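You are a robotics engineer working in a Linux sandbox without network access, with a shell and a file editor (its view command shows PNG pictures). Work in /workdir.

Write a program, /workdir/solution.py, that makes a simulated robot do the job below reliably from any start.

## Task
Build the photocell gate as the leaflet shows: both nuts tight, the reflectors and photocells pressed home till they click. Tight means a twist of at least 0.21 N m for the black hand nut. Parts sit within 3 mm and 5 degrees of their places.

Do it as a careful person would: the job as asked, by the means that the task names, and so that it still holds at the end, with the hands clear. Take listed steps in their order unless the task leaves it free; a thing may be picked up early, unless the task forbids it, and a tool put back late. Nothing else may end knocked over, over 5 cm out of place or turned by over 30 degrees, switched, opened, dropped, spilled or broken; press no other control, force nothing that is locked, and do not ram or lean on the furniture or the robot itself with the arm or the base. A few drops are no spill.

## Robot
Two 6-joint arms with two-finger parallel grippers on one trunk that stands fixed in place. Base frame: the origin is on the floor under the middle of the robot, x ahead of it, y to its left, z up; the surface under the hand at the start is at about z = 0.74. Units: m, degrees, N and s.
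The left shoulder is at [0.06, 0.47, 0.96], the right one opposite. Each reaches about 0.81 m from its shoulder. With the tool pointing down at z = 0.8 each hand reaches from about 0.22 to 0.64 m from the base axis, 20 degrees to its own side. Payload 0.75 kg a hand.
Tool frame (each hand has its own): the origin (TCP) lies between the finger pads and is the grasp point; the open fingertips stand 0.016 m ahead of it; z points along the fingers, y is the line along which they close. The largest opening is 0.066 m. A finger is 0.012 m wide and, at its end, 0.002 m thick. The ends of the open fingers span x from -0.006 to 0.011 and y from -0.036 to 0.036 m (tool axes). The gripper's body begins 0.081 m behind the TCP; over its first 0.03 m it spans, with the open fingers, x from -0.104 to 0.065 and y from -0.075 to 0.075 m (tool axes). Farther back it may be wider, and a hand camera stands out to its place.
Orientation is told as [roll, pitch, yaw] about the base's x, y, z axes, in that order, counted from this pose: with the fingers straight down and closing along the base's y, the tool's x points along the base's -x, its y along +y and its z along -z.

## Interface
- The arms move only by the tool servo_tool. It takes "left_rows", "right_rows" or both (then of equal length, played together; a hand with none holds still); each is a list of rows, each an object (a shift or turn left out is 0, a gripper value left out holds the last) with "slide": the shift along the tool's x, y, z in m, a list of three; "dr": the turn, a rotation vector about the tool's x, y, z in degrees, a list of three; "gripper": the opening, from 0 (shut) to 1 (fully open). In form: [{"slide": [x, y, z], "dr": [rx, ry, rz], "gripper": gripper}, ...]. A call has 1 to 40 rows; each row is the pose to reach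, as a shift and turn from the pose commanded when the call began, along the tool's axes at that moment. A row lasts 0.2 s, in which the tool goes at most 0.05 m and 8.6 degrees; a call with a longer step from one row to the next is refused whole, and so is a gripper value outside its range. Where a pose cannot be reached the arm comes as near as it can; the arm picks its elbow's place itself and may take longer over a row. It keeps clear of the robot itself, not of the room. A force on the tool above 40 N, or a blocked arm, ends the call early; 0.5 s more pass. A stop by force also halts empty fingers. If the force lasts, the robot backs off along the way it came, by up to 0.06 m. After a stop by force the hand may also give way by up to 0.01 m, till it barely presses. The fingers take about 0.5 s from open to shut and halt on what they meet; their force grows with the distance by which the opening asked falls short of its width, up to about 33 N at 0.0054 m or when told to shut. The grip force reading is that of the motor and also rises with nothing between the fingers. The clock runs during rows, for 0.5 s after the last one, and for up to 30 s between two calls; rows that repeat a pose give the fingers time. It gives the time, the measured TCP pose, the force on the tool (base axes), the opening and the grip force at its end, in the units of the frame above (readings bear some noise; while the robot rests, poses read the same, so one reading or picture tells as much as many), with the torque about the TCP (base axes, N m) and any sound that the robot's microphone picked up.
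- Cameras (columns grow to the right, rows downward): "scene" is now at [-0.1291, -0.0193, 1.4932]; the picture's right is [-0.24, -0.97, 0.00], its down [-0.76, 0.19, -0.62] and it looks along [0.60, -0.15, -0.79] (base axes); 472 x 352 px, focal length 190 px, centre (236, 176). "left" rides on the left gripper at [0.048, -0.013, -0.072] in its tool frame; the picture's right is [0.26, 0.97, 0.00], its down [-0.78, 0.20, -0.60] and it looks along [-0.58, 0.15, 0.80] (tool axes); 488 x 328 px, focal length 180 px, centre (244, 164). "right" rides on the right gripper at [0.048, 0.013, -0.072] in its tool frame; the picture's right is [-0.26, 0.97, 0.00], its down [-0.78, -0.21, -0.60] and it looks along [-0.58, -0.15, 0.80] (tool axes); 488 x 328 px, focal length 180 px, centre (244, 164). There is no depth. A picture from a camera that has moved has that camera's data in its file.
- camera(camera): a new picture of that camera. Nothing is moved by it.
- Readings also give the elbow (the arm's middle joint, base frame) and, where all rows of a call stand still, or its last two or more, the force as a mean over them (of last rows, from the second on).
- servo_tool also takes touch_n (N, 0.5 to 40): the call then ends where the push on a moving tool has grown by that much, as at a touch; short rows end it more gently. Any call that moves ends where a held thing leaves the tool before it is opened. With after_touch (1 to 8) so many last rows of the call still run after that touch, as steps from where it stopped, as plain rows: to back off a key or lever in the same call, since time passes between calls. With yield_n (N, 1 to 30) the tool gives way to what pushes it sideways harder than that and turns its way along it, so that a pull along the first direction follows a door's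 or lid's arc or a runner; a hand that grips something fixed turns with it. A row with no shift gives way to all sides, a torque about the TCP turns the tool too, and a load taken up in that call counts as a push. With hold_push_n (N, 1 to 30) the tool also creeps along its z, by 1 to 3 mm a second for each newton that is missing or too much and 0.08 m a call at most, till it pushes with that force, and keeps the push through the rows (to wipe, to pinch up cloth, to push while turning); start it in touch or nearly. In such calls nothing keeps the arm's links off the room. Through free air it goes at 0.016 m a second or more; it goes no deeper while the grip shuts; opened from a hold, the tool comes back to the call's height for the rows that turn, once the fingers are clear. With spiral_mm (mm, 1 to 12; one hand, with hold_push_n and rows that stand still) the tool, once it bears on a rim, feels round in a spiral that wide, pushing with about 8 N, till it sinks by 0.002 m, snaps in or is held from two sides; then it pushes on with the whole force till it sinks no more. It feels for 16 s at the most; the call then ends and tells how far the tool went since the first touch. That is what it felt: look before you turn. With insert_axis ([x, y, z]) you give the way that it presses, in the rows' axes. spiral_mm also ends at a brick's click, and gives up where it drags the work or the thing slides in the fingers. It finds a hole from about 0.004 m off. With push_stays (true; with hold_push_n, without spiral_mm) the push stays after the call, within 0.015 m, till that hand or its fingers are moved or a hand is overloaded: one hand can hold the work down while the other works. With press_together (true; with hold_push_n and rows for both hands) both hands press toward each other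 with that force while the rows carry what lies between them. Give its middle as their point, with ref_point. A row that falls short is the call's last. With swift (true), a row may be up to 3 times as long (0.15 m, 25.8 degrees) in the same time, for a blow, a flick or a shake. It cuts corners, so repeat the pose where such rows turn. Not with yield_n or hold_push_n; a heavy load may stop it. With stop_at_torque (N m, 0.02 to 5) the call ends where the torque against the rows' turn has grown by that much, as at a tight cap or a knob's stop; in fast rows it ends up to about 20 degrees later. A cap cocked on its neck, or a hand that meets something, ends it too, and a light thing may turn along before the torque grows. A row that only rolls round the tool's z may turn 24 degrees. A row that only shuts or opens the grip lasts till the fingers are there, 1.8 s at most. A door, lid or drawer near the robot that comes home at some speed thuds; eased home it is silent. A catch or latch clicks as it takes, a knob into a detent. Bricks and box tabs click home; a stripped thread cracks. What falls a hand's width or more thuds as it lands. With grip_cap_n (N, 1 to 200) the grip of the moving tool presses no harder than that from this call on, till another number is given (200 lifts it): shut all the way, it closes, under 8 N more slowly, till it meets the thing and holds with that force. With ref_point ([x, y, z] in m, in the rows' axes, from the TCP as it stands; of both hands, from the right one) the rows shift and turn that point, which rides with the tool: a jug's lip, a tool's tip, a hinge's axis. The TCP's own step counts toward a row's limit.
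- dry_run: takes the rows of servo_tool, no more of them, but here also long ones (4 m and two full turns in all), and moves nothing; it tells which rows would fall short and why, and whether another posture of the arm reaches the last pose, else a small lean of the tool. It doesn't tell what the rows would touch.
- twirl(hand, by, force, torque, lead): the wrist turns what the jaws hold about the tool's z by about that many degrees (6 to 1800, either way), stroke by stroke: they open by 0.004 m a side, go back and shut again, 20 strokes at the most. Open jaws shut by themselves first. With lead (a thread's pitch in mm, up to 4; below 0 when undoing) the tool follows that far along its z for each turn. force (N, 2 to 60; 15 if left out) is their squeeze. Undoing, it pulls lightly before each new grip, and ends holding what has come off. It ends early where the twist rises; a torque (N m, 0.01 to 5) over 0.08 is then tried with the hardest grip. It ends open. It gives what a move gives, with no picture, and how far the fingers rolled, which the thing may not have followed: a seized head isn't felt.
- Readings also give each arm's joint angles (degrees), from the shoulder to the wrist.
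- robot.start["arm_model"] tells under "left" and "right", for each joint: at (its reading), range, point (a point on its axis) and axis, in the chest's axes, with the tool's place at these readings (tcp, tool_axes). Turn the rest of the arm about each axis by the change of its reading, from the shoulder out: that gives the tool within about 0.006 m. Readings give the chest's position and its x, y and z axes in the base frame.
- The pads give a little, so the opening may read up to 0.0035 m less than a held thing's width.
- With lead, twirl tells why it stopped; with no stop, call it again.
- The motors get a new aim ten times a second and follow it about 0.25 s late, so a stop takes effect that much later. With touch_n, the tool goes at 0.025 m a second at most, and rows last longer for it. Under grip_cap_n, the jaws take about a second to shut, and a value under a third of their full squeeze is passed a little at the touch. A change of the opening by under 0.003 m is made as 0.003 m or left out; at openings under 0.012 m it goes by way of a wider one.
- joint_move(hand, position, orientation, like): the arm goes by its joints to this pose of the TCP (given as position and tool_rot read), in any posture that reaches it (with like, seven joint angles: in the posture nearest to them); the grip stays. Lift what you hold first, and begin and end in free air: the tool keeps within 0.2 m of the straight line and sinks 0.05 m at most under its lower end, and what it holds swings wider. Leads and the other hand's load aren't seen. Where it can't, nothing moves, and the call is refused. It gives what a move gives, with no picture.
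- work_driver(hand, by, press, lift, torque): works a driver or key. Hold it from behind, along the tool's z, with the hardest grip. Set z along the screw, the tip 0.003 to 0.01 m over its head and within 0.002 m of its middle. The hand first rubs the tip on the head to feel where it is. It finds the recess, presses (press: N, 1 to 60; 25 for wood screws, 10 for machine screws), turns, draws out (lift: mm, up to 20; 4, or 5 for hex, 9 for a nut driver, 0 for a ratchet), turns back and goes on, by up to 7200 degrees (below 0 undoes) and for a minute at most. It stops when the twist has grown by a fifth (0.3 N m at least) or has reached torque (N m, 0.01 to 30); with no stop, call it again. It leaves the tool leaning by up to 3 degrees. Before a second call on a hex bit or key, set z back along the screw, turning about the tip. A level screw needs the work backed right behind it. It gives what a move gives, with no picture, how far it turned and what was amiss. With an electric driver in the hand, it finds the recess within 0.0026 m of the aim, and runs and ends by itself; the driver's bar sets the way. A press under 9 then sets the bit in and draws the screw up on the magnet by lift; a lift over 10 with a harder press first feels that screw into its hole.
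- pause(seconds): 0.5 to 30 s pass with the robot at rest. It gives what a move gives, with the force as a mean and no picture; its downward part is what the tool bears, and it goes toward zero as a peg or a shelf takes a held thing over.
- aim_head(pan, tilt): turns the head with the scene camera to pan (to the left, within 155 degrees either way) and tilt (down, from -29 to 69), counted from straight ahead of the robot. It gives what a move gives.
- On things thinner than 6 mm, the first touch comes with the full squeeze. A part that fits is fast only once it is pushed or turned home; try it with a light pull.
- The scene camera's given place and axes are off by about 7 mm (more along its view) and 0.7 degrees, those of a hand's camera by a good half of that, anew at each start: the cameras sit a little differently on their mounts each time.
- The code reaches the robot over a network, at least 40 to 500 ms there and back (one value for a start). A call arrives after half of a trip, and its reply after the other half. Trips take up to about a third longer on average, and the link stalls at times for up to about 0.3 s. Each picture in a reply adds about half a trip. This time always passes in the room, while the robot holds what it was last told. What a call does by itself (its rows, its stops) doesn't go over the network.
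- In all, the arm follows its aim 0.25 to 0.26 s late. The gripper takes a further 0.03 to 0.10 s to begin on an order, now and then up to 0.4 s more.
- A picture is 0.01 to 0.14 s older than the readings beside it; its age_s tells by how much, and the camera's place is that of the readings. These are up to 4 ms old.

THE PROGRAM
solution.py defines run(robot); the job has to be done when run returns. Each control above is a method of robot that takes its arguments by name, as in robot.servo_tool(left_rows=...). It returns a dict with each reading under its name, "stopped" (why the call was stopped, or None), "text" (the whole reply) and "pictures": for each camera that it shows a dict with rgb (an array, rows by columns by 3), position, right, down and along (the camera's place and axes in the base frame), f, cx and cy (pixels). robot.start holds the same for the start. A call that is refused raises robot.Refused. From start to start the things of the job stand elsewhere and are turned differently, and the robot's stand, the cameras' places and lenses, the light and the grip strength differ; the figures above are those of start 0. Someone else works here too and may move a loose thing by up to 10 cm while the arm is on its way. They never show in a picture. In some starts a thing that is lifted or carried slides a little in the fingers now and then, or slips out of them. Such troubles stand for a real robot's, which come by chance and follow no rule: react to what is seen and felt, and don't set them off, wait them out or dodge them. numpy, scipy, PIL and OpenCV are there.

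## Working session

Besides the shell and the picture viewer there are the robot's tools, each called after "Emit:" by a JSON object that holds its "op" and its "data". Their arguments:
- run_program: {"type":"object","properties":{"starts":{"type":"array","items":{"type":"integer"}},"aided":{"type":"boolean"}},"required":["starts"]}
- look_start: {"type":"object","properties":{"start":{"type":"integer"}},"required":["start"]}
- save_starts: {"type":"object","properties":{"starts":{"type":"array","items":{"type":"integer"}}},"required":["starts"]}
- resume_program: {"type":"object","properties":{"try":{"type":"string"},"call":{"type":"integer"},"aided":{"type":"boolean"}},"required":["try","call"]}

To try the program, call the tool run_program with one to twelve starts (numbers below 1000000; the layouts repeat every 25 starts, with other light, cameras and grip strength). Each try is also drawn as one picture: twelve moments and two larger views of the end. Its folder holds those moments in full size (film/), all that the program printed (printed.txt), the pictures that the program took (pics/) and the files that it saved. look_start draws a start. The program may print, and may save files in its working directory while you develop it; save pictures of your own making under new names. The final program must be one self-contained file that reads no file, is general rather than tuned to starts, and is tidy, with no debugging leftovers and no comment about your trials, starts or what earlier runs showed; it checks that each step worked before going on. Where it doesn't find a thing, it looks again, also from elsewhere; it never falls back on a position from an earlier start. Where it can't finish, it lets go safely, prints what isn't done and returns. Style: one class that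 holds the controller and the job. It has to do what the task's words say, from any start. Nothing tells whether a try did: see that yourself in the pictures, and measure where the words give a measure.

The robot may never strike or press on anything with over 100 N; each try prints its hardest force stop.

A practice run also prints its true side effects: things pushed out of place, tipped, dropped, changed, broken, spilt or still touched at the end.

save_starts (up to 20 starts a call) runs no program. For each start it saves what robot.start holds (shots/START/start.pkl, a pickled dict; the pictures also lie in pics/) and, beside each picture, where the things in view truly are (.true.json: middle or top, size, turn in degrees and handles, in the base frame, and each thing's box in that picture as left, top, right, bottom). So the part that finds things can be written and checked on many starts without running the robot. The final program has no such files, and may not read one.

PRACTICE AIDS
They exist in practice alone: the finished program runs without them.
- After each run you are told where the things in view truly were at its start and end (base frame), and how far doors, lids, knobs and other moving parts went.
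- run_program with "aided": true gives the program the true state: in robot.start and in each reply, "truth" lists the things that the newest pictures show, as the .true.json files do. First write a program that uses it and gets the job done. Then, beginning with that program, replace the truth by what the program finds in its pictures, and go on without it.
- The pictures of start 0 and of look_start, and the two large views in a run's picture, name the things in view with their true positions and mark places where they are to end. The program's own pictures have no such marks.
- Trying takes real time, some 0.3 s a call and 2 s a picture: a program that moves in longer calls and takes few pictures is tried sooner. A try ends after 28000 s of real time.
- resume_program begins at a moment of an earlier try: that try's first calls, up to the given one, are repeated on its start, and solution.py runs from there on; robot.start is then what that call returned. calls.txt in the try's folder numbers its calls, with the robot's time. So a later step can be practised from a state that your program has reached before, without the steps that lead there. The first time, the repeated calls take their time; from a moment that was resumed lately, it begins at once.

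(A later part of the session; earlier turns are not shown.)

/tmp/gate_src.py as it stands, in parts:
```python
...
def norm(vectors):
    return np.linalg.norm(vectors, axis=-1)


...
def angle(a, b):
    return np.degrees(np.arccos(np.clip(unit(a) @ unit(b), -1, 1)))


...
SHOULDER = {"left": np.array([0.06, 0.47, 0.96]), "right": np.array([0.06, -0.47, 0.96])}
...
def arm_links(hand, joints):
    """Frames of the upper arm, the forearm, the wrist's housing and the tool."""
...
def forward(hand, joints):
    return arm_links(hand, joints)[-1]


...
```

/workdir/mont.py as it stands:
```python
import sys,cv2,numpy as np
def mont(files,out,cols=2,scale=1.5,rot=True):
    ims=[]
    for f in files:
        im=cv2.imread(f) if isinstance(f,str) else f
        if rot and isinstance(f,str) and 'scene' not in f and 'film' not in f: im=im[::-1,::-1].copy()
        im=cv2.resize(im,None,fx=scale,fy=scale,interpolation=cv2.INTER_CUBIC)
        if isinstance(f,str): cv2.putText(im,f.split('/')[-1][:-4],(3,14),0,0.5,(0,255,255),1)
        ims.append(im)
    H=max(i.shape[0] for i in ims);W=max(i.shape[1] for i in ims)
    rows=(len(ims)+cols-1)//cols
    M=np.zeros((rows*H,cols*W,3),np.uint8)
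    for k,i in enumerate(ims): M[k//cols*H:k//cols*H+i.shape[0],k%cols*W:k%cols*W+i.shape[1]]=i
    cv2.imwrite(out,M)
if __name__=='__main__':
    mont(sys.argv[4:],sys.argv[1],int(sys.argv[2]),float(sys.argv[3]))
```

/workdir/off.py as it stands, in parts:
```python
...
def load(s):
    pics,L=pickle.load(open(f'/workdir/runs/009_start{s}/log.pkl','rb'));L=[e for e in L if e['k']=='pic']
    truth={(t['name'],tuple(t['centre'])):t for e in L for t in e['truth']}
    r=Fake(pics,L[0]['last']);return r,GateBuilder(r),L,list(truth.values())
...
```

View /workdir/start0/pics/000_scene.png

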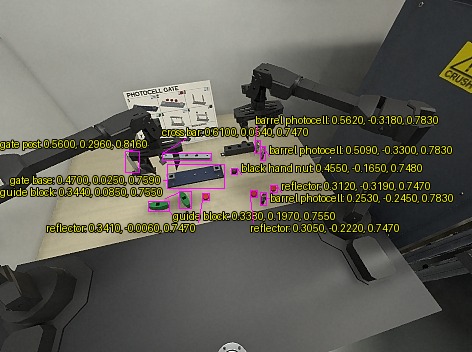

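```bash
cd /workdir && cat shots/0/pics/000_scene.true.json | python3 -c "
import json,sys
d=json.load(sys.stdin)
print(json.dumps(d)[:5000])"; cat lay.py; ls runs/009_start1 runs/009_start1/*| head -80; cat dims.py | head -70
```

```text
{"time_s": 0.0, "things": [{"name": "gate base", "centre": [0.47, 0.025, 0.759], "size": [0.27, 0.08, 0.038], "yaw": -90.0, "tilt": 0, "foot_top_z": [0.74, 0.778], "box": [167, 164, 224, 188]}, {"name": "gate post", "centre": [0.56, 0.296, 0.816], "size": [0.015, 0.015, 0.143], "yaw": -90.0, "tilt": 0, "foot_top_z": [0.745, 0.888], "box": [125, 151, 139, 172]}, {"name": "guide block", "centre": [0.344, 0.085, 0.755], "size": [0.028, 0.08, 0.03], "yaw": 110.0, "tilt": 0, "foot_top_z": [0.74, 0.77], "box": [179, 191, 191, 208]}, {"name": "gate post", "centre": [0.56, 0.244, 0.816], "size": [0.015, 0.015, 0.143], "yaw": -90.0, "tilt": 0, "foot_top_z": [0.745, 0.888]}, {"name": "guide block", "centre": [0.338, 0.197, 0.755], "size": [0.028, 0.08, 0.03], "yaw": 171.0, "tilt": 0, "foot_top_z": [0.74, 0.77], "box": [148, 201, 169, 211]}, {"name": "cross bar", "centre": [0.61, 0.054, 0.747], "size": [0.252, 0.032, 0.015], "yaw": 77.0, "tilt": 0, "foot_top_z": [0.74, 0.755], "box": [162, 153, 211, 160]}, {"name": "black hand nut", "centre": [0.634, -0.267, 0.748], "size": [0.03, 0.03, 0.017], "yaw": -156.0, "tilt": 0, "foot_top_z": [0.74, 0.757]}, {"name": "black hand nut", "centre": [0.455, -0.165, 0.748], "size": [0.03, 0.03, 0.017], "yaw": -64.0, "tilt": 0, "foot_top_z": [0.74, 0.757], "box": [231, 168, 237, 174]}, {"name": "barrel photocell", "centre": [0.253, -0.245, 0.783], "size": [0.025, 0.025, 0.085], "yaw": 68.0, "tilt": 0, "foot_top_z": [0.74, 0.825], "box": [260, 192, 266, 205]}, {"name": "reflector", "centre": [0.305, -0.222, 0.747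], "size": [0.03, 0.03, 0.014], "yaw": -148.0, "tilt": 0, "foot_top_z": [0.74, 0.754], "box": [250, 190, 257, 197]}, {"name": "barrel photocell", "centre": [0.509, -0.33, 0.783], "size": [0.025, 0.025, 0.085], "yaw": 133.0, "tilt": 0, "foot_top_z": [0.74, 0.825], "box": [260, 146, 265, 160]}, {"name": "reflector", "centre": [0.312, -0.319, 0.747], "size": [0.03, 0.03, 0.014], "yaw": -96.0, "tilt": 0, "foot_top_z": [0.74, 0.754], "box": [270, 185, 277, 192]}, {"name": "barrel photocell", "centre": [0.562, -0.318, 0.783], "size": [0.025, 0.025, 0.085], "yaw": -153.0, "tilt": 0, "foot_top_z": [0.74, 0.825], "box": [255, 140, 260, 153]}, {"name": "reflector", "centre": [0.341, -0.006, 0.747], "size": [0.03, 0.03, 0.014], "yaw": -111.0, "tilt": 0, "foot_top_z": [0.74, 0.754], "box": [202, 193, 209, 200]}]}
import json,pickle
for s in range(27):
    T={}
    for c in ['scene','left','right']:
        for t in json.load(open(f'shots/{s}/pics/000_{c}.true.json'))['things']:
            T[(t['name'],tuple(t['centre']))]=t
    d=pickle.load(open(f'shots/{s}/start.pkl','rb'))
    print('==',s,d['pictures']['scene']['position'],d['pictures']['scene']['f'],d['pictures']['left']['f'],d['pictures']['left']['rgb'].shape, d['chest position'], d['chest axes'][0])
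    by={}
    for (n,c),t in T.items(): by.setdefault(n,[]).append((c,t['yaw'],t['tilt'],t['size']))
    for n in sorted(by): print('  ',n,by[n][0][3],' '.join(f"({c[0]:.3f},{c[1]:.3f},{c[2]:.3f} y{y:.0f} t{ti})" for c,y,ti,_ in by[n]))
runs/009_start1/calls.txt
runs/009_start1/film.png
runs/009_start1/log.pkl
runs/009_start1/printed.txt
runs/009_start1/solution.py

runs/009_start1:
calls.txt
film
film.png
log.pkl
pics
printed.txt
solution.py

runs/009_start1/film:
00_0s.png
01_5s.png
02_11s.png
03_17s.png
04_26s.png
05_33s.png
06_46s.png
07_52s.png
08_60s.png
09_68s.png
10_80s.png
11_80s.png

runs/009_start1/pics:
000_left.json
000_left.png
000_right.json
000_right.png
000_scene.json
000_scene.png
005_scene.json
005_scene.png
007_left.json
007_left.png
010_left.json
010_left.png
012_left.json
012_left.png
015_left.json
015_left.png
017_left.json
017_left.png
021_left.json
021_left.png
026_left.json
026_left.png
031_right.json
031_right.png
034_right.json
034_right.png
036_right.json
036_right.png
039_right.json
039_right.png
041_right.json
041_right.png
045_right.json
045_right.png
050_right.json
050_right.png
055_right.json
055_right.png
from off import *
D=dict(bL=270,bW=80,bT=12,so=30,sh=37.5,si=18.5,sx=108,px=52,pd=7,ph=20,rD=30,rH=14,pW=15,pS=113,pD=8,pH=143,gM=14.2,gE=6,gi=17.2,gW=14,gL=40,gH=30,cL=252,cW=32,cT=15,cd=8.7,cb=18.6,nD=29.5,nH=17,ni=14,
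 tD=16.5,tH=14,aD=18,aH=64,fD=23.5,f0=36,f1=40,kD=10,kH=71,hD=15,hH=85,RL=156,RW=36,RH=38,RT=186,Rw=18,Rh=3,Rd=19,Rx=52,SL=112,SW=30,ST=3,Sc=24,Sh=18,Lw=420,Ly=96,Lz=280)
def models(d):
    d=Record(**d);B=np.array([[d.gW,d.gM],[d.gE,d.gL],[-d.gE,d.gL],[-d.gW,d.gM]])
    return {"base": model([(prism(box(d.bL, d.bW), 0, d.bT), BLUE)]+[(prism(box(d.so, d.so, x*d.sx), d.bT, d.sh), GREY) for x in (-1,1)]+[(prism(disc(d.pd, x*d.px, corners=12), d.bT, d.ph), CHROME) for x in (-1,0,1)],[(box(d.si, d.si, x*d.sx), d.sh) for x in (-1,1)]+[(disc(8, x, y, 12), d.bT+.5) for x in POST_PLACES for y in (-28, 28)]),
    "reflector": model([(prism(disc(d.rD), 0, d.rH), RED)]),
    "post": model([(prism(box(d.pW,d.pW), 0, d.pS), GREY), (prism(disc(d.pD, corners=12), d.pS, d.pH), CHROME)]),
    "block": model([(prism(np.vstack([B, -B]), 0, d.gH), GREEN)], [(box(d.gi,d.gi), d.gH)]),
    "bar": model([(prism(box(d.cL, d.cW), 0, d.cT), GREY)],[(disc(d.cd, x, corners=12), d.cT) for x in POST_PLACES] + [(disc(d.cb, x), d.cT) for x in PEG_PLACES]),
    "nut": model([(prism(disc(d.nD), 0, d.nH), BLACK)], [(disc(d.ni), d.nH)]),
    "photocell": model([(prism(disc(d.tD), 0, d.tH), ORANGE), (prism(disc(d.aD), d.tH, d.aH), CHROME),(prism(disc(d.fD), d.f0, d.f1), CHROME), (prism(disc(d.kD), d.aH, d.kH), CHROME),(prism(disc(d.hD), d.kH, d.hH), CHROME)]),
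    "rack": model([(prism(box(d.RL, d.RW), 0, d.RH), BLACK), (prism(box(d.RT, d.Rw), 0, d.Rh), BLACK)],[(disc(d.Rd, x*d.Rx), d.RH) for x in (-1, 0, 1)]),
    "stand": model([(prism(box(d.SL, d.SW), 0, d.ST), BLACK)] + [(prism(box(d.Sc, d.Sc, x), d.ST, d.Sh), BLACK) for x in (-26, 26)]),
    "leaflet": model([([[x, y, z] for x in (-d.Lw/2, d.Lw/2) for y, z in ((0, 0), (d.Ly, d.Lz), (d.Ly+2, d.Lz-.7),(2,-.7))], GREY)], step=8 * MM)}
def numeric(kind,M,M2,e):
    # match samples of perturbed model by nearest neighbour
    from scipy.spatial import cKDTree
    P=M.points[e.index];d,i=cKDTree(M2.points).query(P);v=M2.points[i]-P;return np.where(d[:,None]<2e-6,v,0)/1e-4/MM*MM
if __name__=='__main__':
  data=[]
  for s in (11,24,8,10,23,12,17):
    r,g,L,truth=load(s);r.pic=L[0]['pic'];g.look('scene')
    base=g.all_of('base')[0];tb=[t for t in truth if t['name']=='gate base'][0]
    off=base.local@inverse(frame([*tb['centre'][:2],TABLE])@turn(Z,tb['yaw']+(180 if abs(wrap(tb['yaw']-heading(base.local[:3,0])))>90 else 0)))
    g.things=[t for t in g.things if t.kind not in('reflector',)]
    for t in truth:
        k=NAME[t['name']]
        if k in('post','nut','photocell','reflector') and t['tilt']<1: g.add(k,off@frame([*t['centre'][:2],t['foot_top_z'][0]])@turn(Z,t['yaw']),doubts(3,.1,.2,1))
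    c=np.mean([t['centre'] for t in truth if t['name']=='gate post'],0);g.add('stand',off@frame([c[0],c[1],TABLE])@turn(Z,90),doubts(3,.1,.05,1))
    V=[]
    for e in L[1:]:
        r.pic=e['pic'];g.reading=e['last'];v=g.take_view(e['h']);g.track(v);v.errors=g.errors[e['h']].copy();v.reading=e['last'];V.append(v);v.rgb=e['pic']['rgb'];del v.edges
    for v in V: v.errors[:18]=g.errors[v.camera][:18]
    data.append((g,V));print(s,report(g,truth))
  K=list(D)
  for it,reach in enumerate((6,5,4,3,2,2,2)):
    M=models(D);Md=[models({**D,k:D[k]+1e-4}) for k in K]
    used={n:[j for j,m in enumerate(Md) if m[n].points.shape!=M[n].points.shape or np.abs(m[n].points-M[n].points).max()>1e-9] for n in M}
    A=np.eye(len(K))/3**2;B=np.zeros(len(K))
    for k,val in dict(bL=270,sx=108,px=52,cL=252).items(): j=K.index(k);A[j,j]=1e4;B[j]=1e4*(val-D[k])
    keep=[]
    for g,V in data:
        for t in g.things: t.shape=M[t.kind]
        n=len(K)+6*len(g.things)+6*len(V);H=np.zeros((n,n));b=np.zeros(n)
        pr=np.r_[np.zeros(len(K)),np.concatenate([doubts(5,.05,.3 if t.kind=='post' else .02,3) for t in g.things])**-2,np.tile(doubts(1,1,.3,.3),len(V))**-2];H+=np.diag(pr)
        for iv,v in enumerate(V):
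            g.errors[v.camera]=v.errors;g.reading=v.reading
            for t,pose,e in g.outlines(v,g.things):
                d,st=edge_offsets(v,e.pixels,e.normals,reach+(3 if t.kind=='leaflet' and it<4 else 0));w=4*e.weights*st**2/(st**2+.01)/(1+(3*d/reach)**2)*(.1 if t.kind=='leaflet' else 1)
                m=edge_motion(v,e);J=np.zeros((len(d),n));it_=[x is t for x in g.things].index(True)
                J[:,len(K)+6*it_:][:,:6]=m@adjoint(pose);J[:,len(K)+6*len(g.things)+6*iv:][:,:6]=-m@adjoint(inverse(g.eye[v.camera]))
                for j in used[t.kind]: J[:,j]=(numeric(t.kind,M[t.kind],Md[j][t.kind],e)*(m[:,:3]@pose[:3,:3])).sum(1)
                H+=J.T@(J*w[:,None]);b+=J.T@(w*d)
        k=len(K);S=np.linalg.solve(H[k:,k:],np.c_[H[k:,:k],b[k:]]);A+=H[:k,:k]-H[:k,k:]@S[:,:k];B+=b[:k]-H[:k,k:]@S[:,k];keep.append(S)
    x=np.linalg.solve(A,B)
    for j,k in enumerate(K): D[k]+=x[j]
    for (g,V),S in zip(data,keep):
        y=(S[:,-1]-S[:,:-1]@x).reshape(-1,6)
        for t,c in zip(g.things,y): t.local=t.local@twist(c)
        for v,c in zip(V,y[len(g.things):]): v.errors[18:]+=c
    if it>4: print({k:round(float(v),1) for k,v in D.items()},flush=True)
  ims=[]
  for (g,V),iv in ((data[0],5),(data[0],15),(data[1],4),(data[2],12)):
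    v=V[min(iv,len(V)-1)];g.errors[v.camera]=v.errors;g.reading=v.reading
    for t in g.things: t.fit=None
    ims.append(draw(g,v,v.rgb))
  mont(ims,'/tmp/m.png',2,1)
  for g,V in data: print([(t.kind,np.round(t.local[:3,3],3).tolist(),round(heading(t.local[:3,0]),1)) for t in g.things if t.kind in FIXED])
```

```bash
cd /workdir && python3 - <<'E'
import json,pickle
for s in range(25):
    T={}
    for c in ['scene','left','right']:
        for t in json.load(open(f'shots/{s}/pics/000_{c}.true.json'))['things']:
            T[(t['name'],tuple(t['centre']))]=t
    by={}
    for (n,c),t in T.items(): by.setdefault(n,[]).append((c,t['yaw'],t['tilt']))
    sh={'gate base':'BASE','gate post':'post','guide block':'blk','cross bar':'BAR','black hand nut':'nut','barrel photocell':'cell','reflector':'ref','leaflet':'leaf'}
    out=f'{s}:'
    for n in sh:
        if n in by and n not in('leaflet','gate post'):
            out+=' '+sh[n]+''.join(f"({c[0]*100:.0f},{c[1]*100:.0f}"+(f",{y:.0f}" if sh[n] in('BASE','BAR','blk') else '')+(f",t{ti}" if ti>1 else '')+')' for c,y,ti in by[n])
    print(out)
E
ls /tmp/*.png | head -30; ls runs/002_start1/pics runs/004_start9/pics | head -30
```

```text
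0: BASE(47,2,-90) blk(34,8,110)(34,20,171) BAR(61,5,77) nut(63,-27)(46,-16) cell(25,-24)(51,-33)(56,-32) ref(30,-22)(31,-32)(34,-1)
1: BASE(42,5,20) blk(35,24,87)(64,35,-159) BAR(62,4,-82) nut(42,-8)(63,-38) cell(28,-34)(37,-14)(66,-35,t90) ref(71,-31)(26,-17)(47,-31)
2: BASE(47,2,-90) blk(34,33,141)(51,44,93) BAR(60,3,104) nut(34,-5)(68,-20) cell(38,1)(48,-27)(36,-24) ref(34,10)(51,-14)(55,-21)
3: BASE(41,5,-3) blk(26,26,-24)(48,16,-11) BAR(61,6,-81) nut(53,-12)(70,-18) cell(39,-22)(54,-4)(53,-25) ref(44,-14)(37,-28)(53,-30)
4: BASE(37,14,23) blk(40,34,163)(65,34,-174) BAR(60,6,74) nut(51,-30)(40,-5) cell(64,-34)(43,-23)(51,-5) ref(49,-11)(46,-18)
5: BASE(49,2,-95) blk(55,40,-52)(34,-3,42) BAR(38,27,-26) nut(29,-26)(46,-30) cell(60,-3)(59,10)(38,-15) ref(51,-21)(39,-23)(57,-8)
6: BASE(36,5,110) blk(45,29,-152)(51,15,107) BAR(64,3,-92) nut(48,-24)(51,-6) cell(66,-34)(51,-12)(49,-37) ref(72,-30)(54,8)(41,-28)
7: BASE(46,8,80) blk(54,38,-99)(27,20,-109) BAR(59,8,-88) nut(43,-36)(36,-20) cell(55,-16)(62,-22)(74,-18) ref(42,-21)(49,-26)(29,-30)
8: BASE(49,3,-88) blk(48,36,68)(66,35,132) BAR(59,6,-87) nut(37,9)(62,-38) cell(38,-2)(56,-25,t2)(26,-13) ref(34,-21)(32,-38)(41,-22)
9: BASE(49,6,-93) blk(42,30,29)(24,6,-45) BAR(59,6,-86) nut(36,-2)(65,-15) cell(44,-13)(44,-23)(37,-27) ref(32,-33)(38,-12)(36,10)
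10: BASE(41,30,-91) blk(54,40,14)(61,11,-137) BAR(41,1,-98) nut(60,-38)(49,-3) cell(52,2)(66,-26)(29,-28) ref(75,-27)(54,-20)(28,-17)
11: BASE(48,4,-88) blk(49,24,149)(34,16,114) BAR(59,7,-98) nut(38,-6)(49,-20) cell(61,-14,t2)(42,-25)(55,-17) ref(53,-32)(34,-19)(39,5)
12: BASE(39,9,-55) blk(63,25,110)(56,41,97) BAR(58,4,-90) nut(23,-12)(31,-11) cell(46,-15)(29,-31)(64,-3) ref(40,-9)(64,-17)
13: BASE(48,-1,-86) blk(30,23,145)(57,39,-26) BAR(58,7,-90) nut(64,-6)(50,-22) cell(62,-16)(42,-28)(40,7) ref(55,-25)(34,-11)(36,-25)
14: BASE(47,3,-91) blk(35,-1,-157)(47,42,-72) BAR(60,5,77) nut(39,-15)(55,-39) cell(47,-15)(37,-8)(47,-35) ref(62,-21)(53,-14)(68,-32)
15: BASE(33,11,94) blk(42,23,159)(48,27,-177) BAR(53,7,95) nut(49,-10)(48,-38) cell(51,-24)(49,-32)(45,-17) ref(44,-4)(60,-1)(67,-37)
16: BASE(45,-2,-96) blk(37,26,71)(45,36,116) BAR(62,4,-86) nut(55,-39)(29,-25) cell(50,-30)(66,-28)(28,-12) ref(32,3)(50,-20)(39,-27)
17: BASE(42,-8,-167) blk(48,34,115)(47,8,60) BAR(64,4,-74) nut(53,-28)(58,-38) cell(78,-30)(67,-38)(67,-28) ref(42,-27)(58,-20)(51,18)
18: BASE(37,6,-152) blk(41,31,39)(47,-14,116) BAR(58,4,-90) nut(48,-7)(41,-23) cell(48,-25)(68,-18)(54,-21) ref(64,-6)(49,-39)(48,-30)
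19: BASE(39,10,178) blk(40,22,73)(43,31,-43) BAR(60,5,-106) nut(42,-33)(48,-23) cell(41,-2)(44,-10)(63,-17) ref(35,1)(50,-34)
20: BASE(36,3,82) blk(40,25,106)(38,34,-90) BAR(49,9,86) nut(53,-10)(55,-22) cell(37,-20)(65,-23)(61,-3) ref(62,-39)(48,-31)(55,-40)
21: BASE(42,9,-10) blk(40,28,100)(39,37,32) BAR(34,-24,80) nut(64,-27)(51,-13) cell(62,-3)(42,-30)(48,-19) ref(46,-3)(44,-37)(43,-17)
22: BASE(48,6,-100) blk(63,10,-13)(40,34,-10) BAR(58,4,-90) nut(25,-16)(67,-31) cell(32,-6)(46,-20)(53,-26) ref(60,-38)(25,-1)(40,-36)
23: BASE(38,11,9) blk(59,41,-19)(27,31,-75) BAR(58,8,-90) nut(37,-9)(67,-16) cell(63,11)(46,-26)(53,-22) ref(43,-35)(48,-7)(53,-16)
24: BASE(37,28,177) blk(40,40,-28)(63,31,-166) BAR(48,11,-168) nut(46,-3)(35,-21) cell(30,-21)(54,-40)(40,-9) ref(49,-8)(64,-26)(35,-6)
/tmp/m.png
/tmp/m2.png
/tmp/m3.png
runs/002_start1/pics:
000_left.json
000_left.png
000_right.json
000_right.png
000_scene.json
000_scene.png

runs/004_start9/pics:
000_left.json
000_left.png
000_right.json
000_right.png
000_scene.json
000_scene.png
002_left.json
002_left.png
004_left.json
004_left.png
007_left.json
007_left.png
009_left.json
009_left.png
011_left.json
011_left.png
013_left.json
013_left.png
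016_left.json
016_left.png
018_scene.json
```

```bash
cd /workdir && export OMP_NUM_THREADS=1 OPENBLAS_NUM_THREADS=1 && python3 off.py 11 && python3 - <<'E'
import pickle
from mont import mont
ims=pickle.load(open('/tmp/ims11.pkl','rb'))
print(len(ims))
mont([ims[0],ims[1],ims[4],ims[6]],'/tmp/m.png',2,1)
E
```

```text
11 13.6s bas[ 5 13  0] MISSING gate post [0.56, 0.296, 0.816] blo[ 4 13  0] MISSING gate post [0.56, 0.244, 0.816] blo[ 3 13  0] bar[ 5 14  0] nut[ 5 12  1] nut[ 3 15  7] MISSING barrel photocell [0.611, -0.14, 0.785] ref[ 9 12  0] pho[ 8 12  0] ref[ 7 11  0] pho[ 8 14  0] ref[ 4 13  0] lea[15  4  0] EXTRA rack [ 595 -215  758] m3 EXTRA stand [562 283 750] m0 EXTRA photocell [ 591 -167  752] m0 EXTRA post [694 297 747] m7 EXTRA nut [ 432 -256  755] m2 EXTRA post [935 383 748] m4 EXTRA post [604 246 747] m7 EXTRA post [937 521 747] m0 EXTRA nut [ 618 -154  755] m0 EXTRA nut [ 587 -119  755] m0 EXTRA nut [ 620 -124  755] m0 EXTRA nut [ 559 -132  755] m5
18
```

View /tmp/m.png

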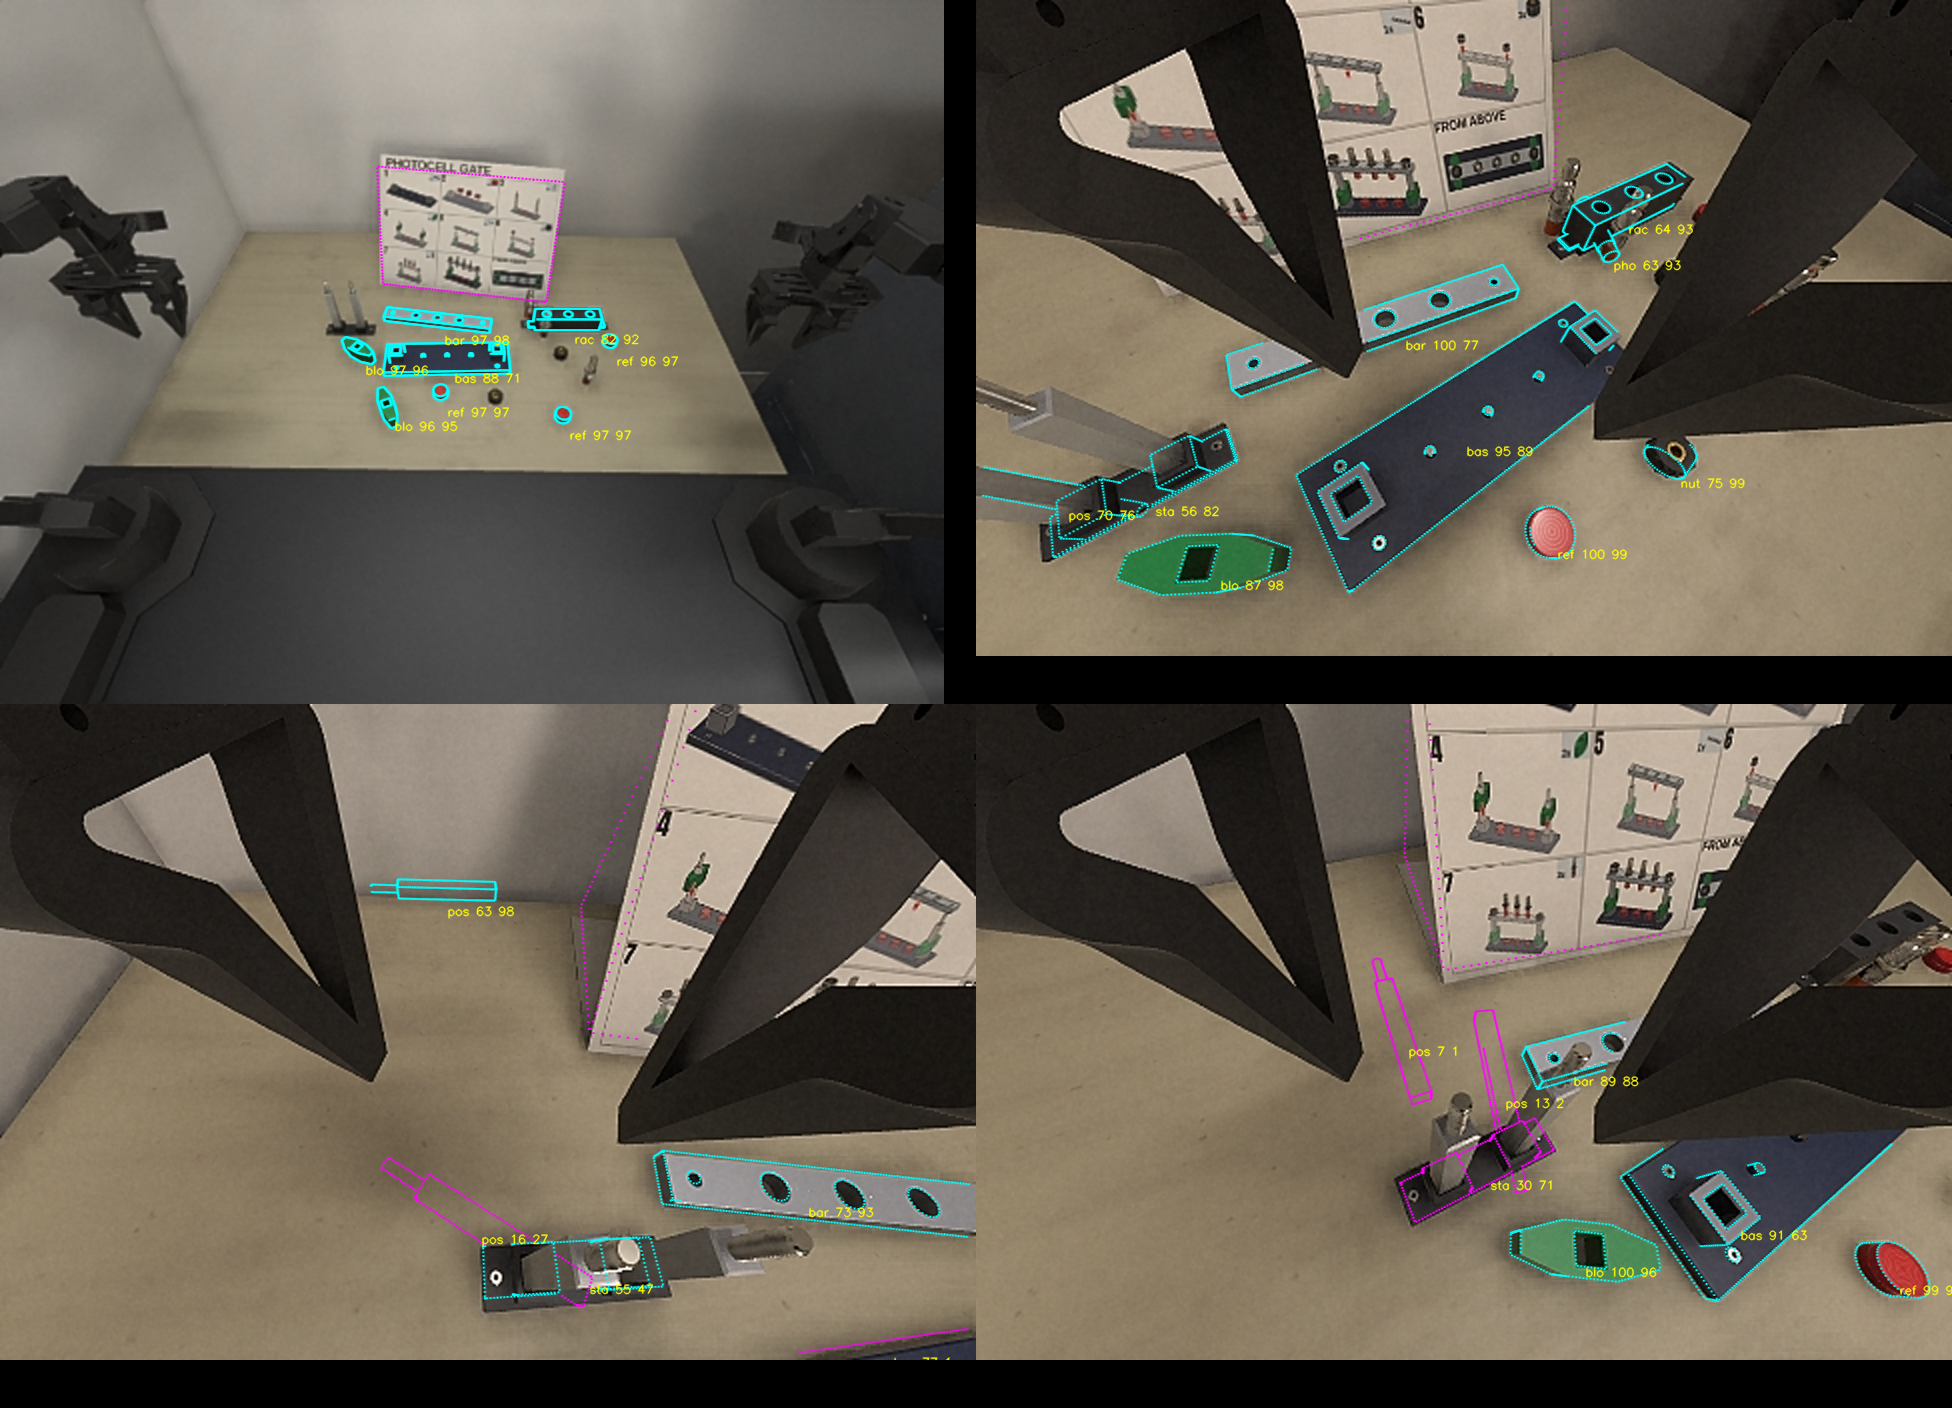

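```bash
cd /workdir && export OMP_NUM_THREADS=1 OPENBLAS_NUM_THREADS=1 && python3 - <<'E'
from off import *
crops=[]
for s in (11,24,10,23):
    r,g,L,truth=load(s)
    if s==11: print([t for t in truth if t['name']=='leaflet'])
    for e in L:
        if e['tag']!='hover': continue
        c=[t for t in e['truth'] if 'box' in t and t['name']!='leaflet' and t['name']!='gate base']
        if not c: continue
        t=min(c,key=lambda t:norm(np.array(t['centre'])-e['last'][e['h']+'_position']))
        b=t['box'];cx,cy=(b[0]+b[2])//2,(b[1]+b[3])//2
        im=np.pad(e['pic']['rgb'],((60,60),(60,60),(0,0)))[cy+10:cy+110,cx+10:cx+110][::-1,::-1,::-1]
        crops.append(cv2.resize(im,None,fx=3.6,fy=3.6,interpolation=cv2.INTER_CUBIC))
mont(crops[:20],'/tmp/m.png',5,1)
E
```

```text
[{'name': 'leaflet', 'centre': [0.785, 0.005, 0.873], 'size': [0.42, 0.193, 0.265], 'yaw': -97.0, 'tilt': 0, 'foot_top_z': [0.74, 1.005]}]Traceback (most recent call last):
  File "<stdin>", line 14, in <module>
  File "/workdir/mont.py", line 10, in mont
    H=max(i.shape[0] for i in ims);W=max(i.shape[1] for i in ims)
ValueError: max() iterable argument is empty
```

View /tmp/m.png

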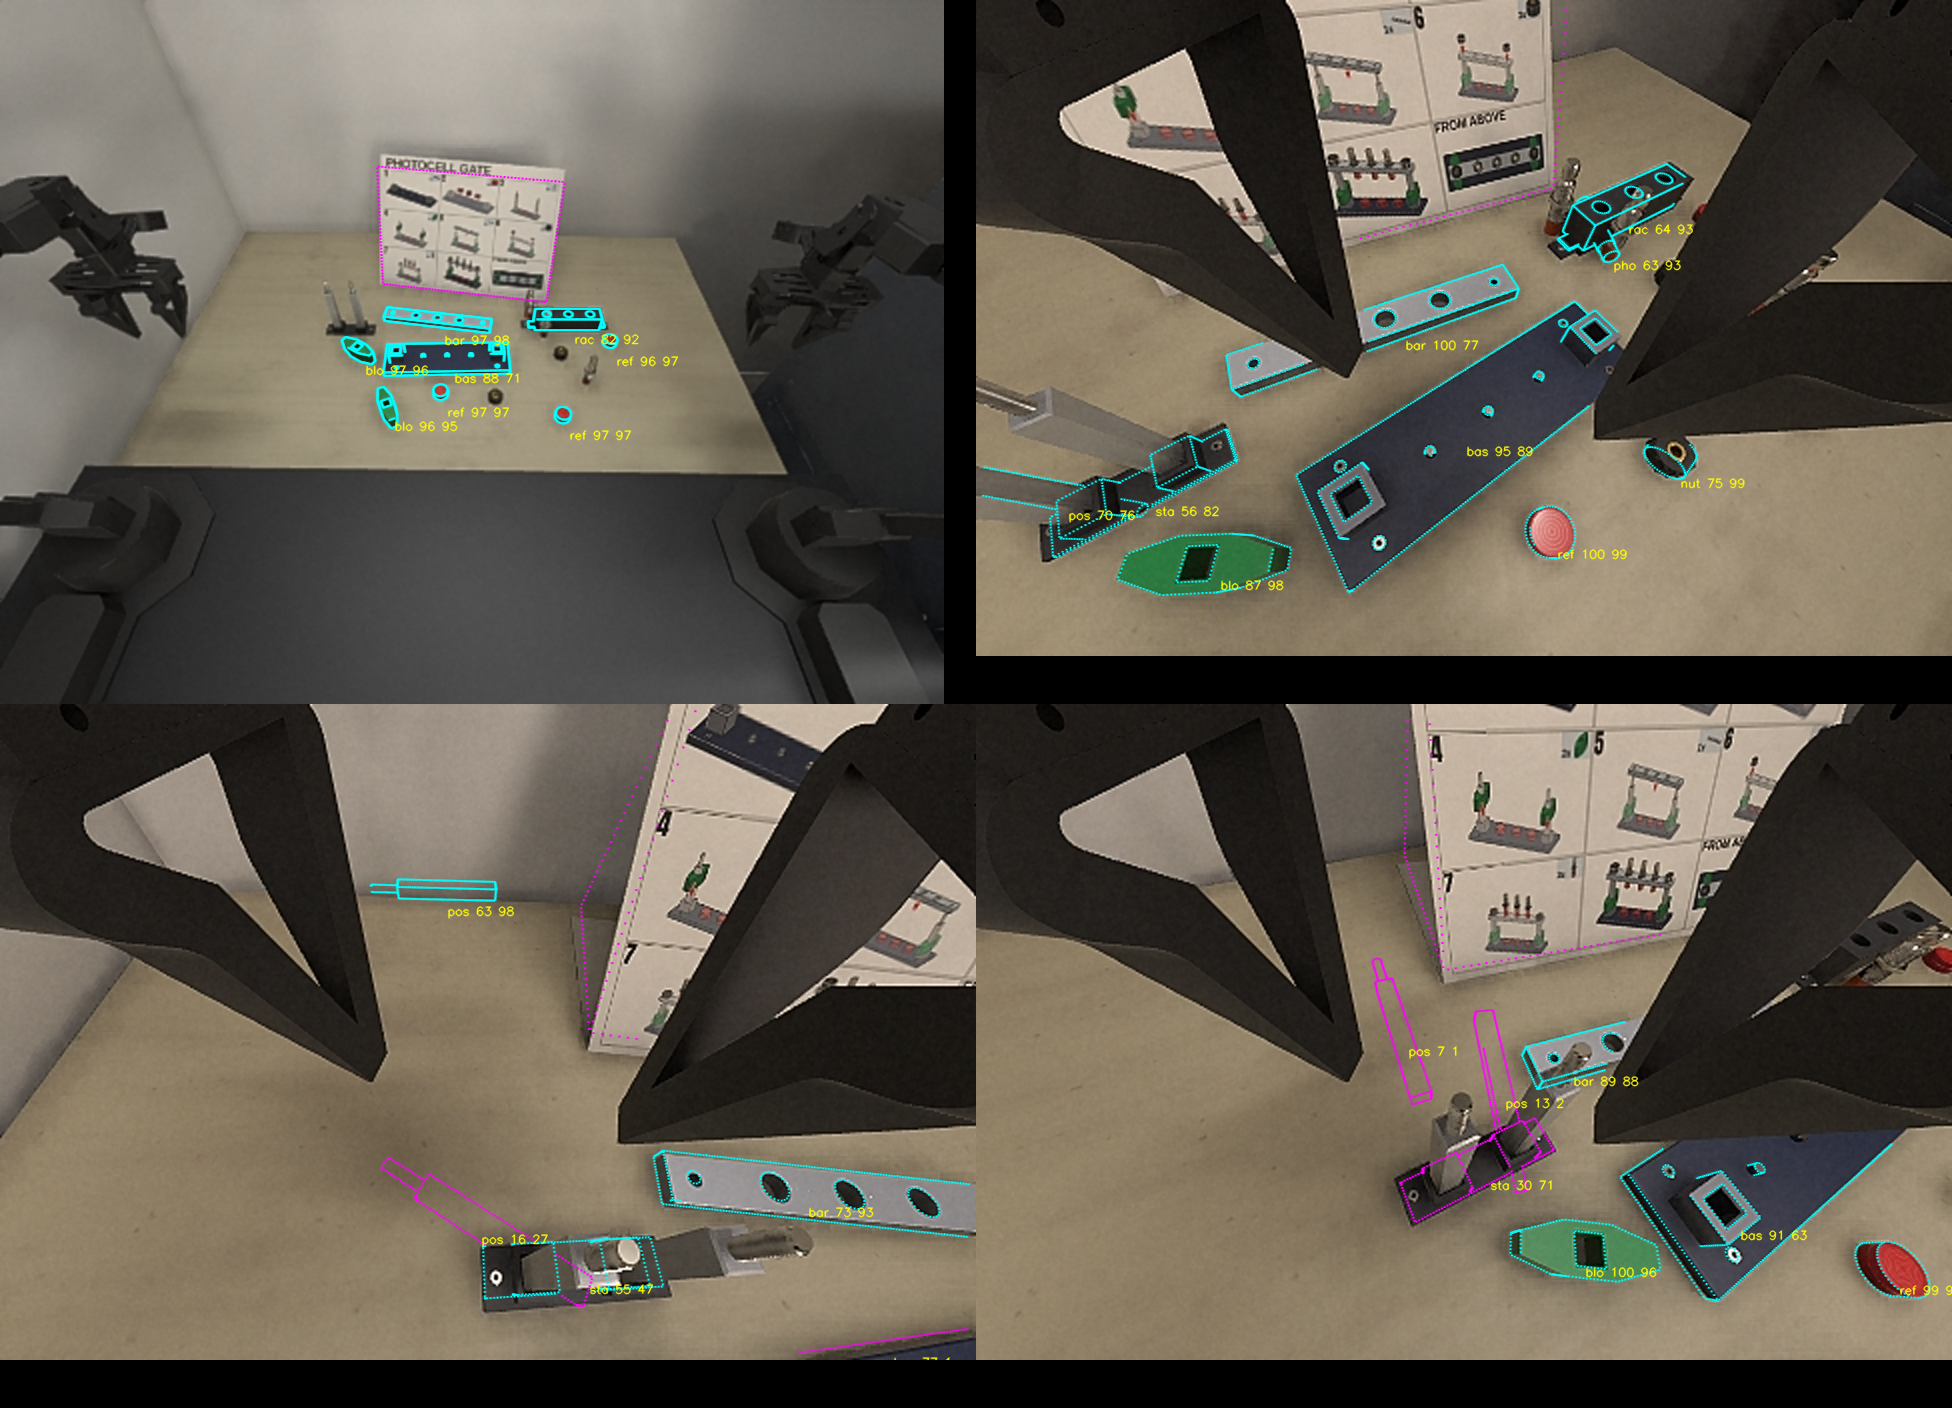

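```bash
cd /workdir && export OMP_NUM_THREADS=1 OPENBLAS_NUM_THREADS=1 && python3 - <<'E'
from off import *
crops=[]
for s in (11,24,10,23):
    r,g,L,truth=load(s)
    for e in L:
        if e['tag']!='hover': continue
        p=e['pic'];c=[t for t in truth if t['name'] not in('leaflet','gate base','cross bar')]
        t=min(c,key=lambda t:norm(np.array(t['centre'][:2])-e['last'][e['h']+'_position'][:2]))
        d=np.array(t['centre'])-p['position'];cx,cy=[int(p['f']*(d@p[a])/(d@p['along'])+p[b]) for a,b in(('right','cx'),('down','cy'))]
        im=np.pad(p['rgb'],((60,60),(60,60),(0,0)))[cy+5:cy+115,cx+5:cx+115][::-1,::-1,::-1]
        crops.append(cv2.resize(im,None,fx=3,fy=3,interpolation=cv2.INTER_CUBIC))
mont(crops[:20],'/tmp/m.png',5,1);print(len(crops))
E
```

```text
23
```

View /tmp/m.png

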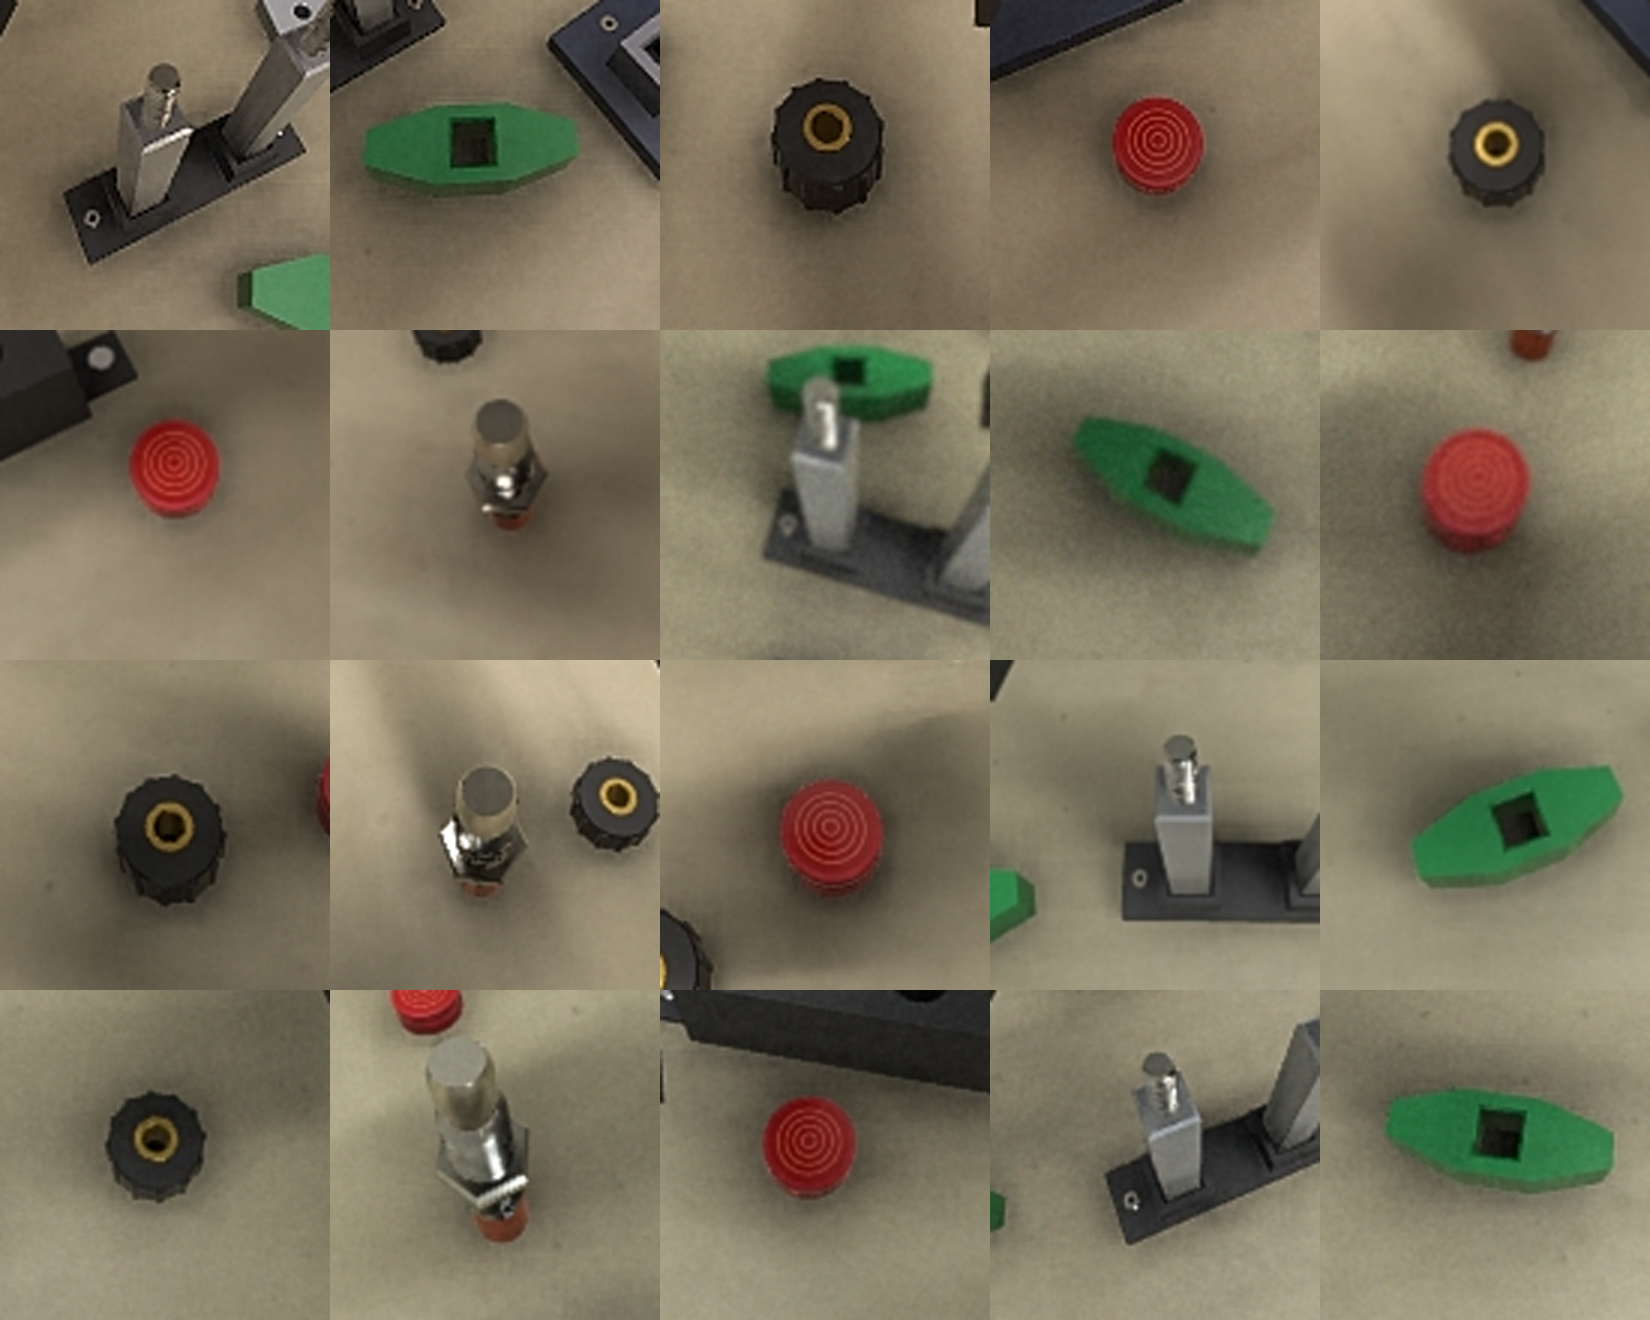

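```bash
cd /workdir && export OMP_NUM_THREADS=1 OPENBLAS_NUM_THREADS=1 && cat > an11.py <<'E'
from off import *
import glob
R=[]
for i,f in enumerate(sorted(glob.glob('runs/009_*/log.pkl'))):
    _,L=pickle.load(open(f,'rb'))
    for e in L:
        if e['k']=='move':
            T=forward(e['h'],e['q1']);u,fo,w,t=arm_links(e['h'],e['q1']);wr=w[:3,3]-SHOULDER[e['h']]
            R.append((i*2+(e['h']=='right'),e['q1']-e['q0'],e['q1']-e['q'],e['q1'],norm(wr[:2]),norm((w[:3,3]-fo[:3,3])[:2]),angle(T[:3,2],-Z)))
I,D,E_,Q,r,rf,tl=map(np.array,zip(*R))
for j in range(6):
    m=np.abs(D[:,j])>2;s=np.sign(D[m,j]);x=[r,r,rf,tl/30,tl/30,tl/30][j][m]
    A=np.c_[np.ones(m.sum()),s,x-x.mean(),s*(x-x.mean())];c=np.linalg.lstsq(A,E_[m,j],rcond=None)[0];res=E_[m,j]-A@c
    per=np.array([np.linalg.lstsq(A[I[m]==k,:2],res[I[m]==k],rcond=None)[0] for k in np.unique(I)])
    res2=res-np.sum(per[I[m]]*A[:,:2],1)
    print(j,m.sum(),c,'xmean %.2f'%x.mean(),'rms %.3f'%res.std(),'per-arm sd',per.std(0),'left %.3f'%res2.std())
E
python3 an11.py; head -c 1500 runs/009_start1/calls.txt; cat lib0.py | head -30
```

```text
0 202 [-0.01  0.18  0.1  -1.11] xmean 0.45 rms 0.175 per-arm sd [0.05 0.07] left 0.151
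1 322 [-1.04  0.65 -2.59  1.48] xmean 0.46 rms 0.287 per-arm sd [0.1  0.07] left 0.260
2 351 [-0.67  0.5  -1.39 -3.35] xmean 0.29 rms 0.535 per-arm sd [0.18 0.12] left 0.493
3 0 [0. 0. 0. 0.] xmean nan rms nan per-arm sd [0. 0.] left nan
4 337 [ 0.02  0.09 -0.15 -0.13] xmean 0.11 rms 0.352 per-arm sd [0.12 0.08] left 0.320
5 134 [-0.01  0.33  0.06 -0.15] xmean 0.08 rms 0.198 per-arm sd [0.1  0.09] left 0.148
1 1.9 s joint_move
2 3.8 s joint_move
3 5.2 s aim_head
4 5.4 s camera
5 9.2 s servo_tool
6 9.4 s camera
7 11.4 s servo_tool
8 11.6 s camera
9 14.2 s servo_tool
10 14.3 s camera
11 17.0 s servo_tool
12 17.2 s camera
13 21.2 s servo_tool
14 21.5 s camera
15 26.1 s servo_tool
16 27.8 s servo_tool
17 28.0 s camera
18 29.8 s servo_tool
19 33.5 s servo_tool
20 35.0 s servo_tool
21 35.2 s camera
22 36.8 s servo_tool
23 39.5 s servo_tool
24 43.8 s servo_tool
25 44.0 s camera
26 46.4 s servo_tool
27 46.6 s camera
28 49.2 s servo_tool
29 49.4 s camera
30 52.0 s servo_tool
31 52.2 s camera
32 56.3 s servo_tool
33 56.5 s camera
34 60.3 s servo_tool
35 61.8 s servo_tool
36 62.0 s camera
37 63.6 s servo_tool
38 67.9 s servo_tool
39 69.4 s servo_tool
40 69.7 s camera
41 71.2 s servo_tool
42 74.1 s servo_tool
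43 75.7 s servo_tool
44 75.9 s camera
45 77.5 s servo_tool
46 80.4 s servo_tool
import pickle
class X:
    def __init__(s,robot):
        s.r=robot; s.last=robot.start; s.log=[]; s.cmd={}
    def pose(s,h): return np.array(s.last[h+'_position']),rpy2R(s.last[h+'_tool_rot'])
    def jm(s,h,p,r):
        s.last=s.r.joint_move(hand=h,position=list(p),orientation=list(r)); s.cmd[h]=(np.array(p,float),rpy2R(r)); s.rec(h,'jm'); print(s.last['text'][-300:])
    def rec(s,h,tag,**k):
        s.log.append(dict(h=h,tag=tag,cmd=s.cmd[h],state={k:v for k,v in s.last.items() if k not in('pictures','truth')},**k))
    def move(s,h,p,R,step=0.04,ang=7,g=None,hold=0,tag='mv',**k):
        q=ik(h,p,R)
        if q is None or q[1]>68: print('UNREACHABLE',h,p,q); return None
        p0,Rc=s.cmd[h]
        d=Rc.T@(np.array(p)-p0); rv=Rot.from_matrix(Rc.T@R).as_rotvec(degrees=True)
        n=int(max(1,np.ceil(np.linalg.norm(d)/step),np.ceil(np.linalg.norm(rv)/ang)))
        rows=[{'slide':(d*(i+1)/n).tolist(),'dr':(rv*(i+1)/n).tolist()} for i in range(n)]
        if g is not None:
            for r in rows: r['gripper']=g
        rows+=[rows[-1]]*hold
        s.last=s.r.servo_tool(**{h+'_rows':rows},**k)
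        s.cmd[h]=(np.array(p,float),R)
        s.rec(h,tag)
        if s.last['stopped']: print(s.last['stopped'])
        return s.last
    def pic(s,h,tag=''):
        r=s.r.camera(camera=h)
        s.log[-1].update(pic=r['pictures'][h],truth=r.get('truth'),cam=h)
        return r
    def save(s): pickle.dump(s.log,open('log.pkl','wb'))/workdir/an11.py:13: RuntimeWarning: Mean of empty slice.
  A=np.c_[np.ones(m.sum()),s,x-x.mean(),s*(x-x.mean())];c=np.linalg.lstsq(A,E_[m,j],rcond=None)[0];res=E_[m,j]-A@c
numpy/_core/_methods.py:144: RuntimeWarning: invalid value encountered in scalar divide
  ret = ret.dtype.type(ret / rcount)
/workdir/an11.py:16: RuntimeWarning: Mean of empty slice.
  print(j,m.sum(),c,'xmean %.2f'%x.mean(),'rms %.3f'%res.std(),'per-arm sd',per.std(0),'left %.3f'%res2.std())
numpy/_core/_methods.py:222: RuntimeWarning: Degrees of freedom <= 0 for slice
  ret = _var(a, axis=axis, dtype=dtype, out=out, ddof=ddof,
numpy/_core/_methods.py:180: RuntimeWarning: invalid value encountered in divide
  arrmean = um.true_divide(arrmean, div, out=arrmean,
numpy/_core/_methods.py:214: RuntimeWarning: invalid value encountered in scalar divide
  ret = ret.dtype.type(ret / rcount)
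```

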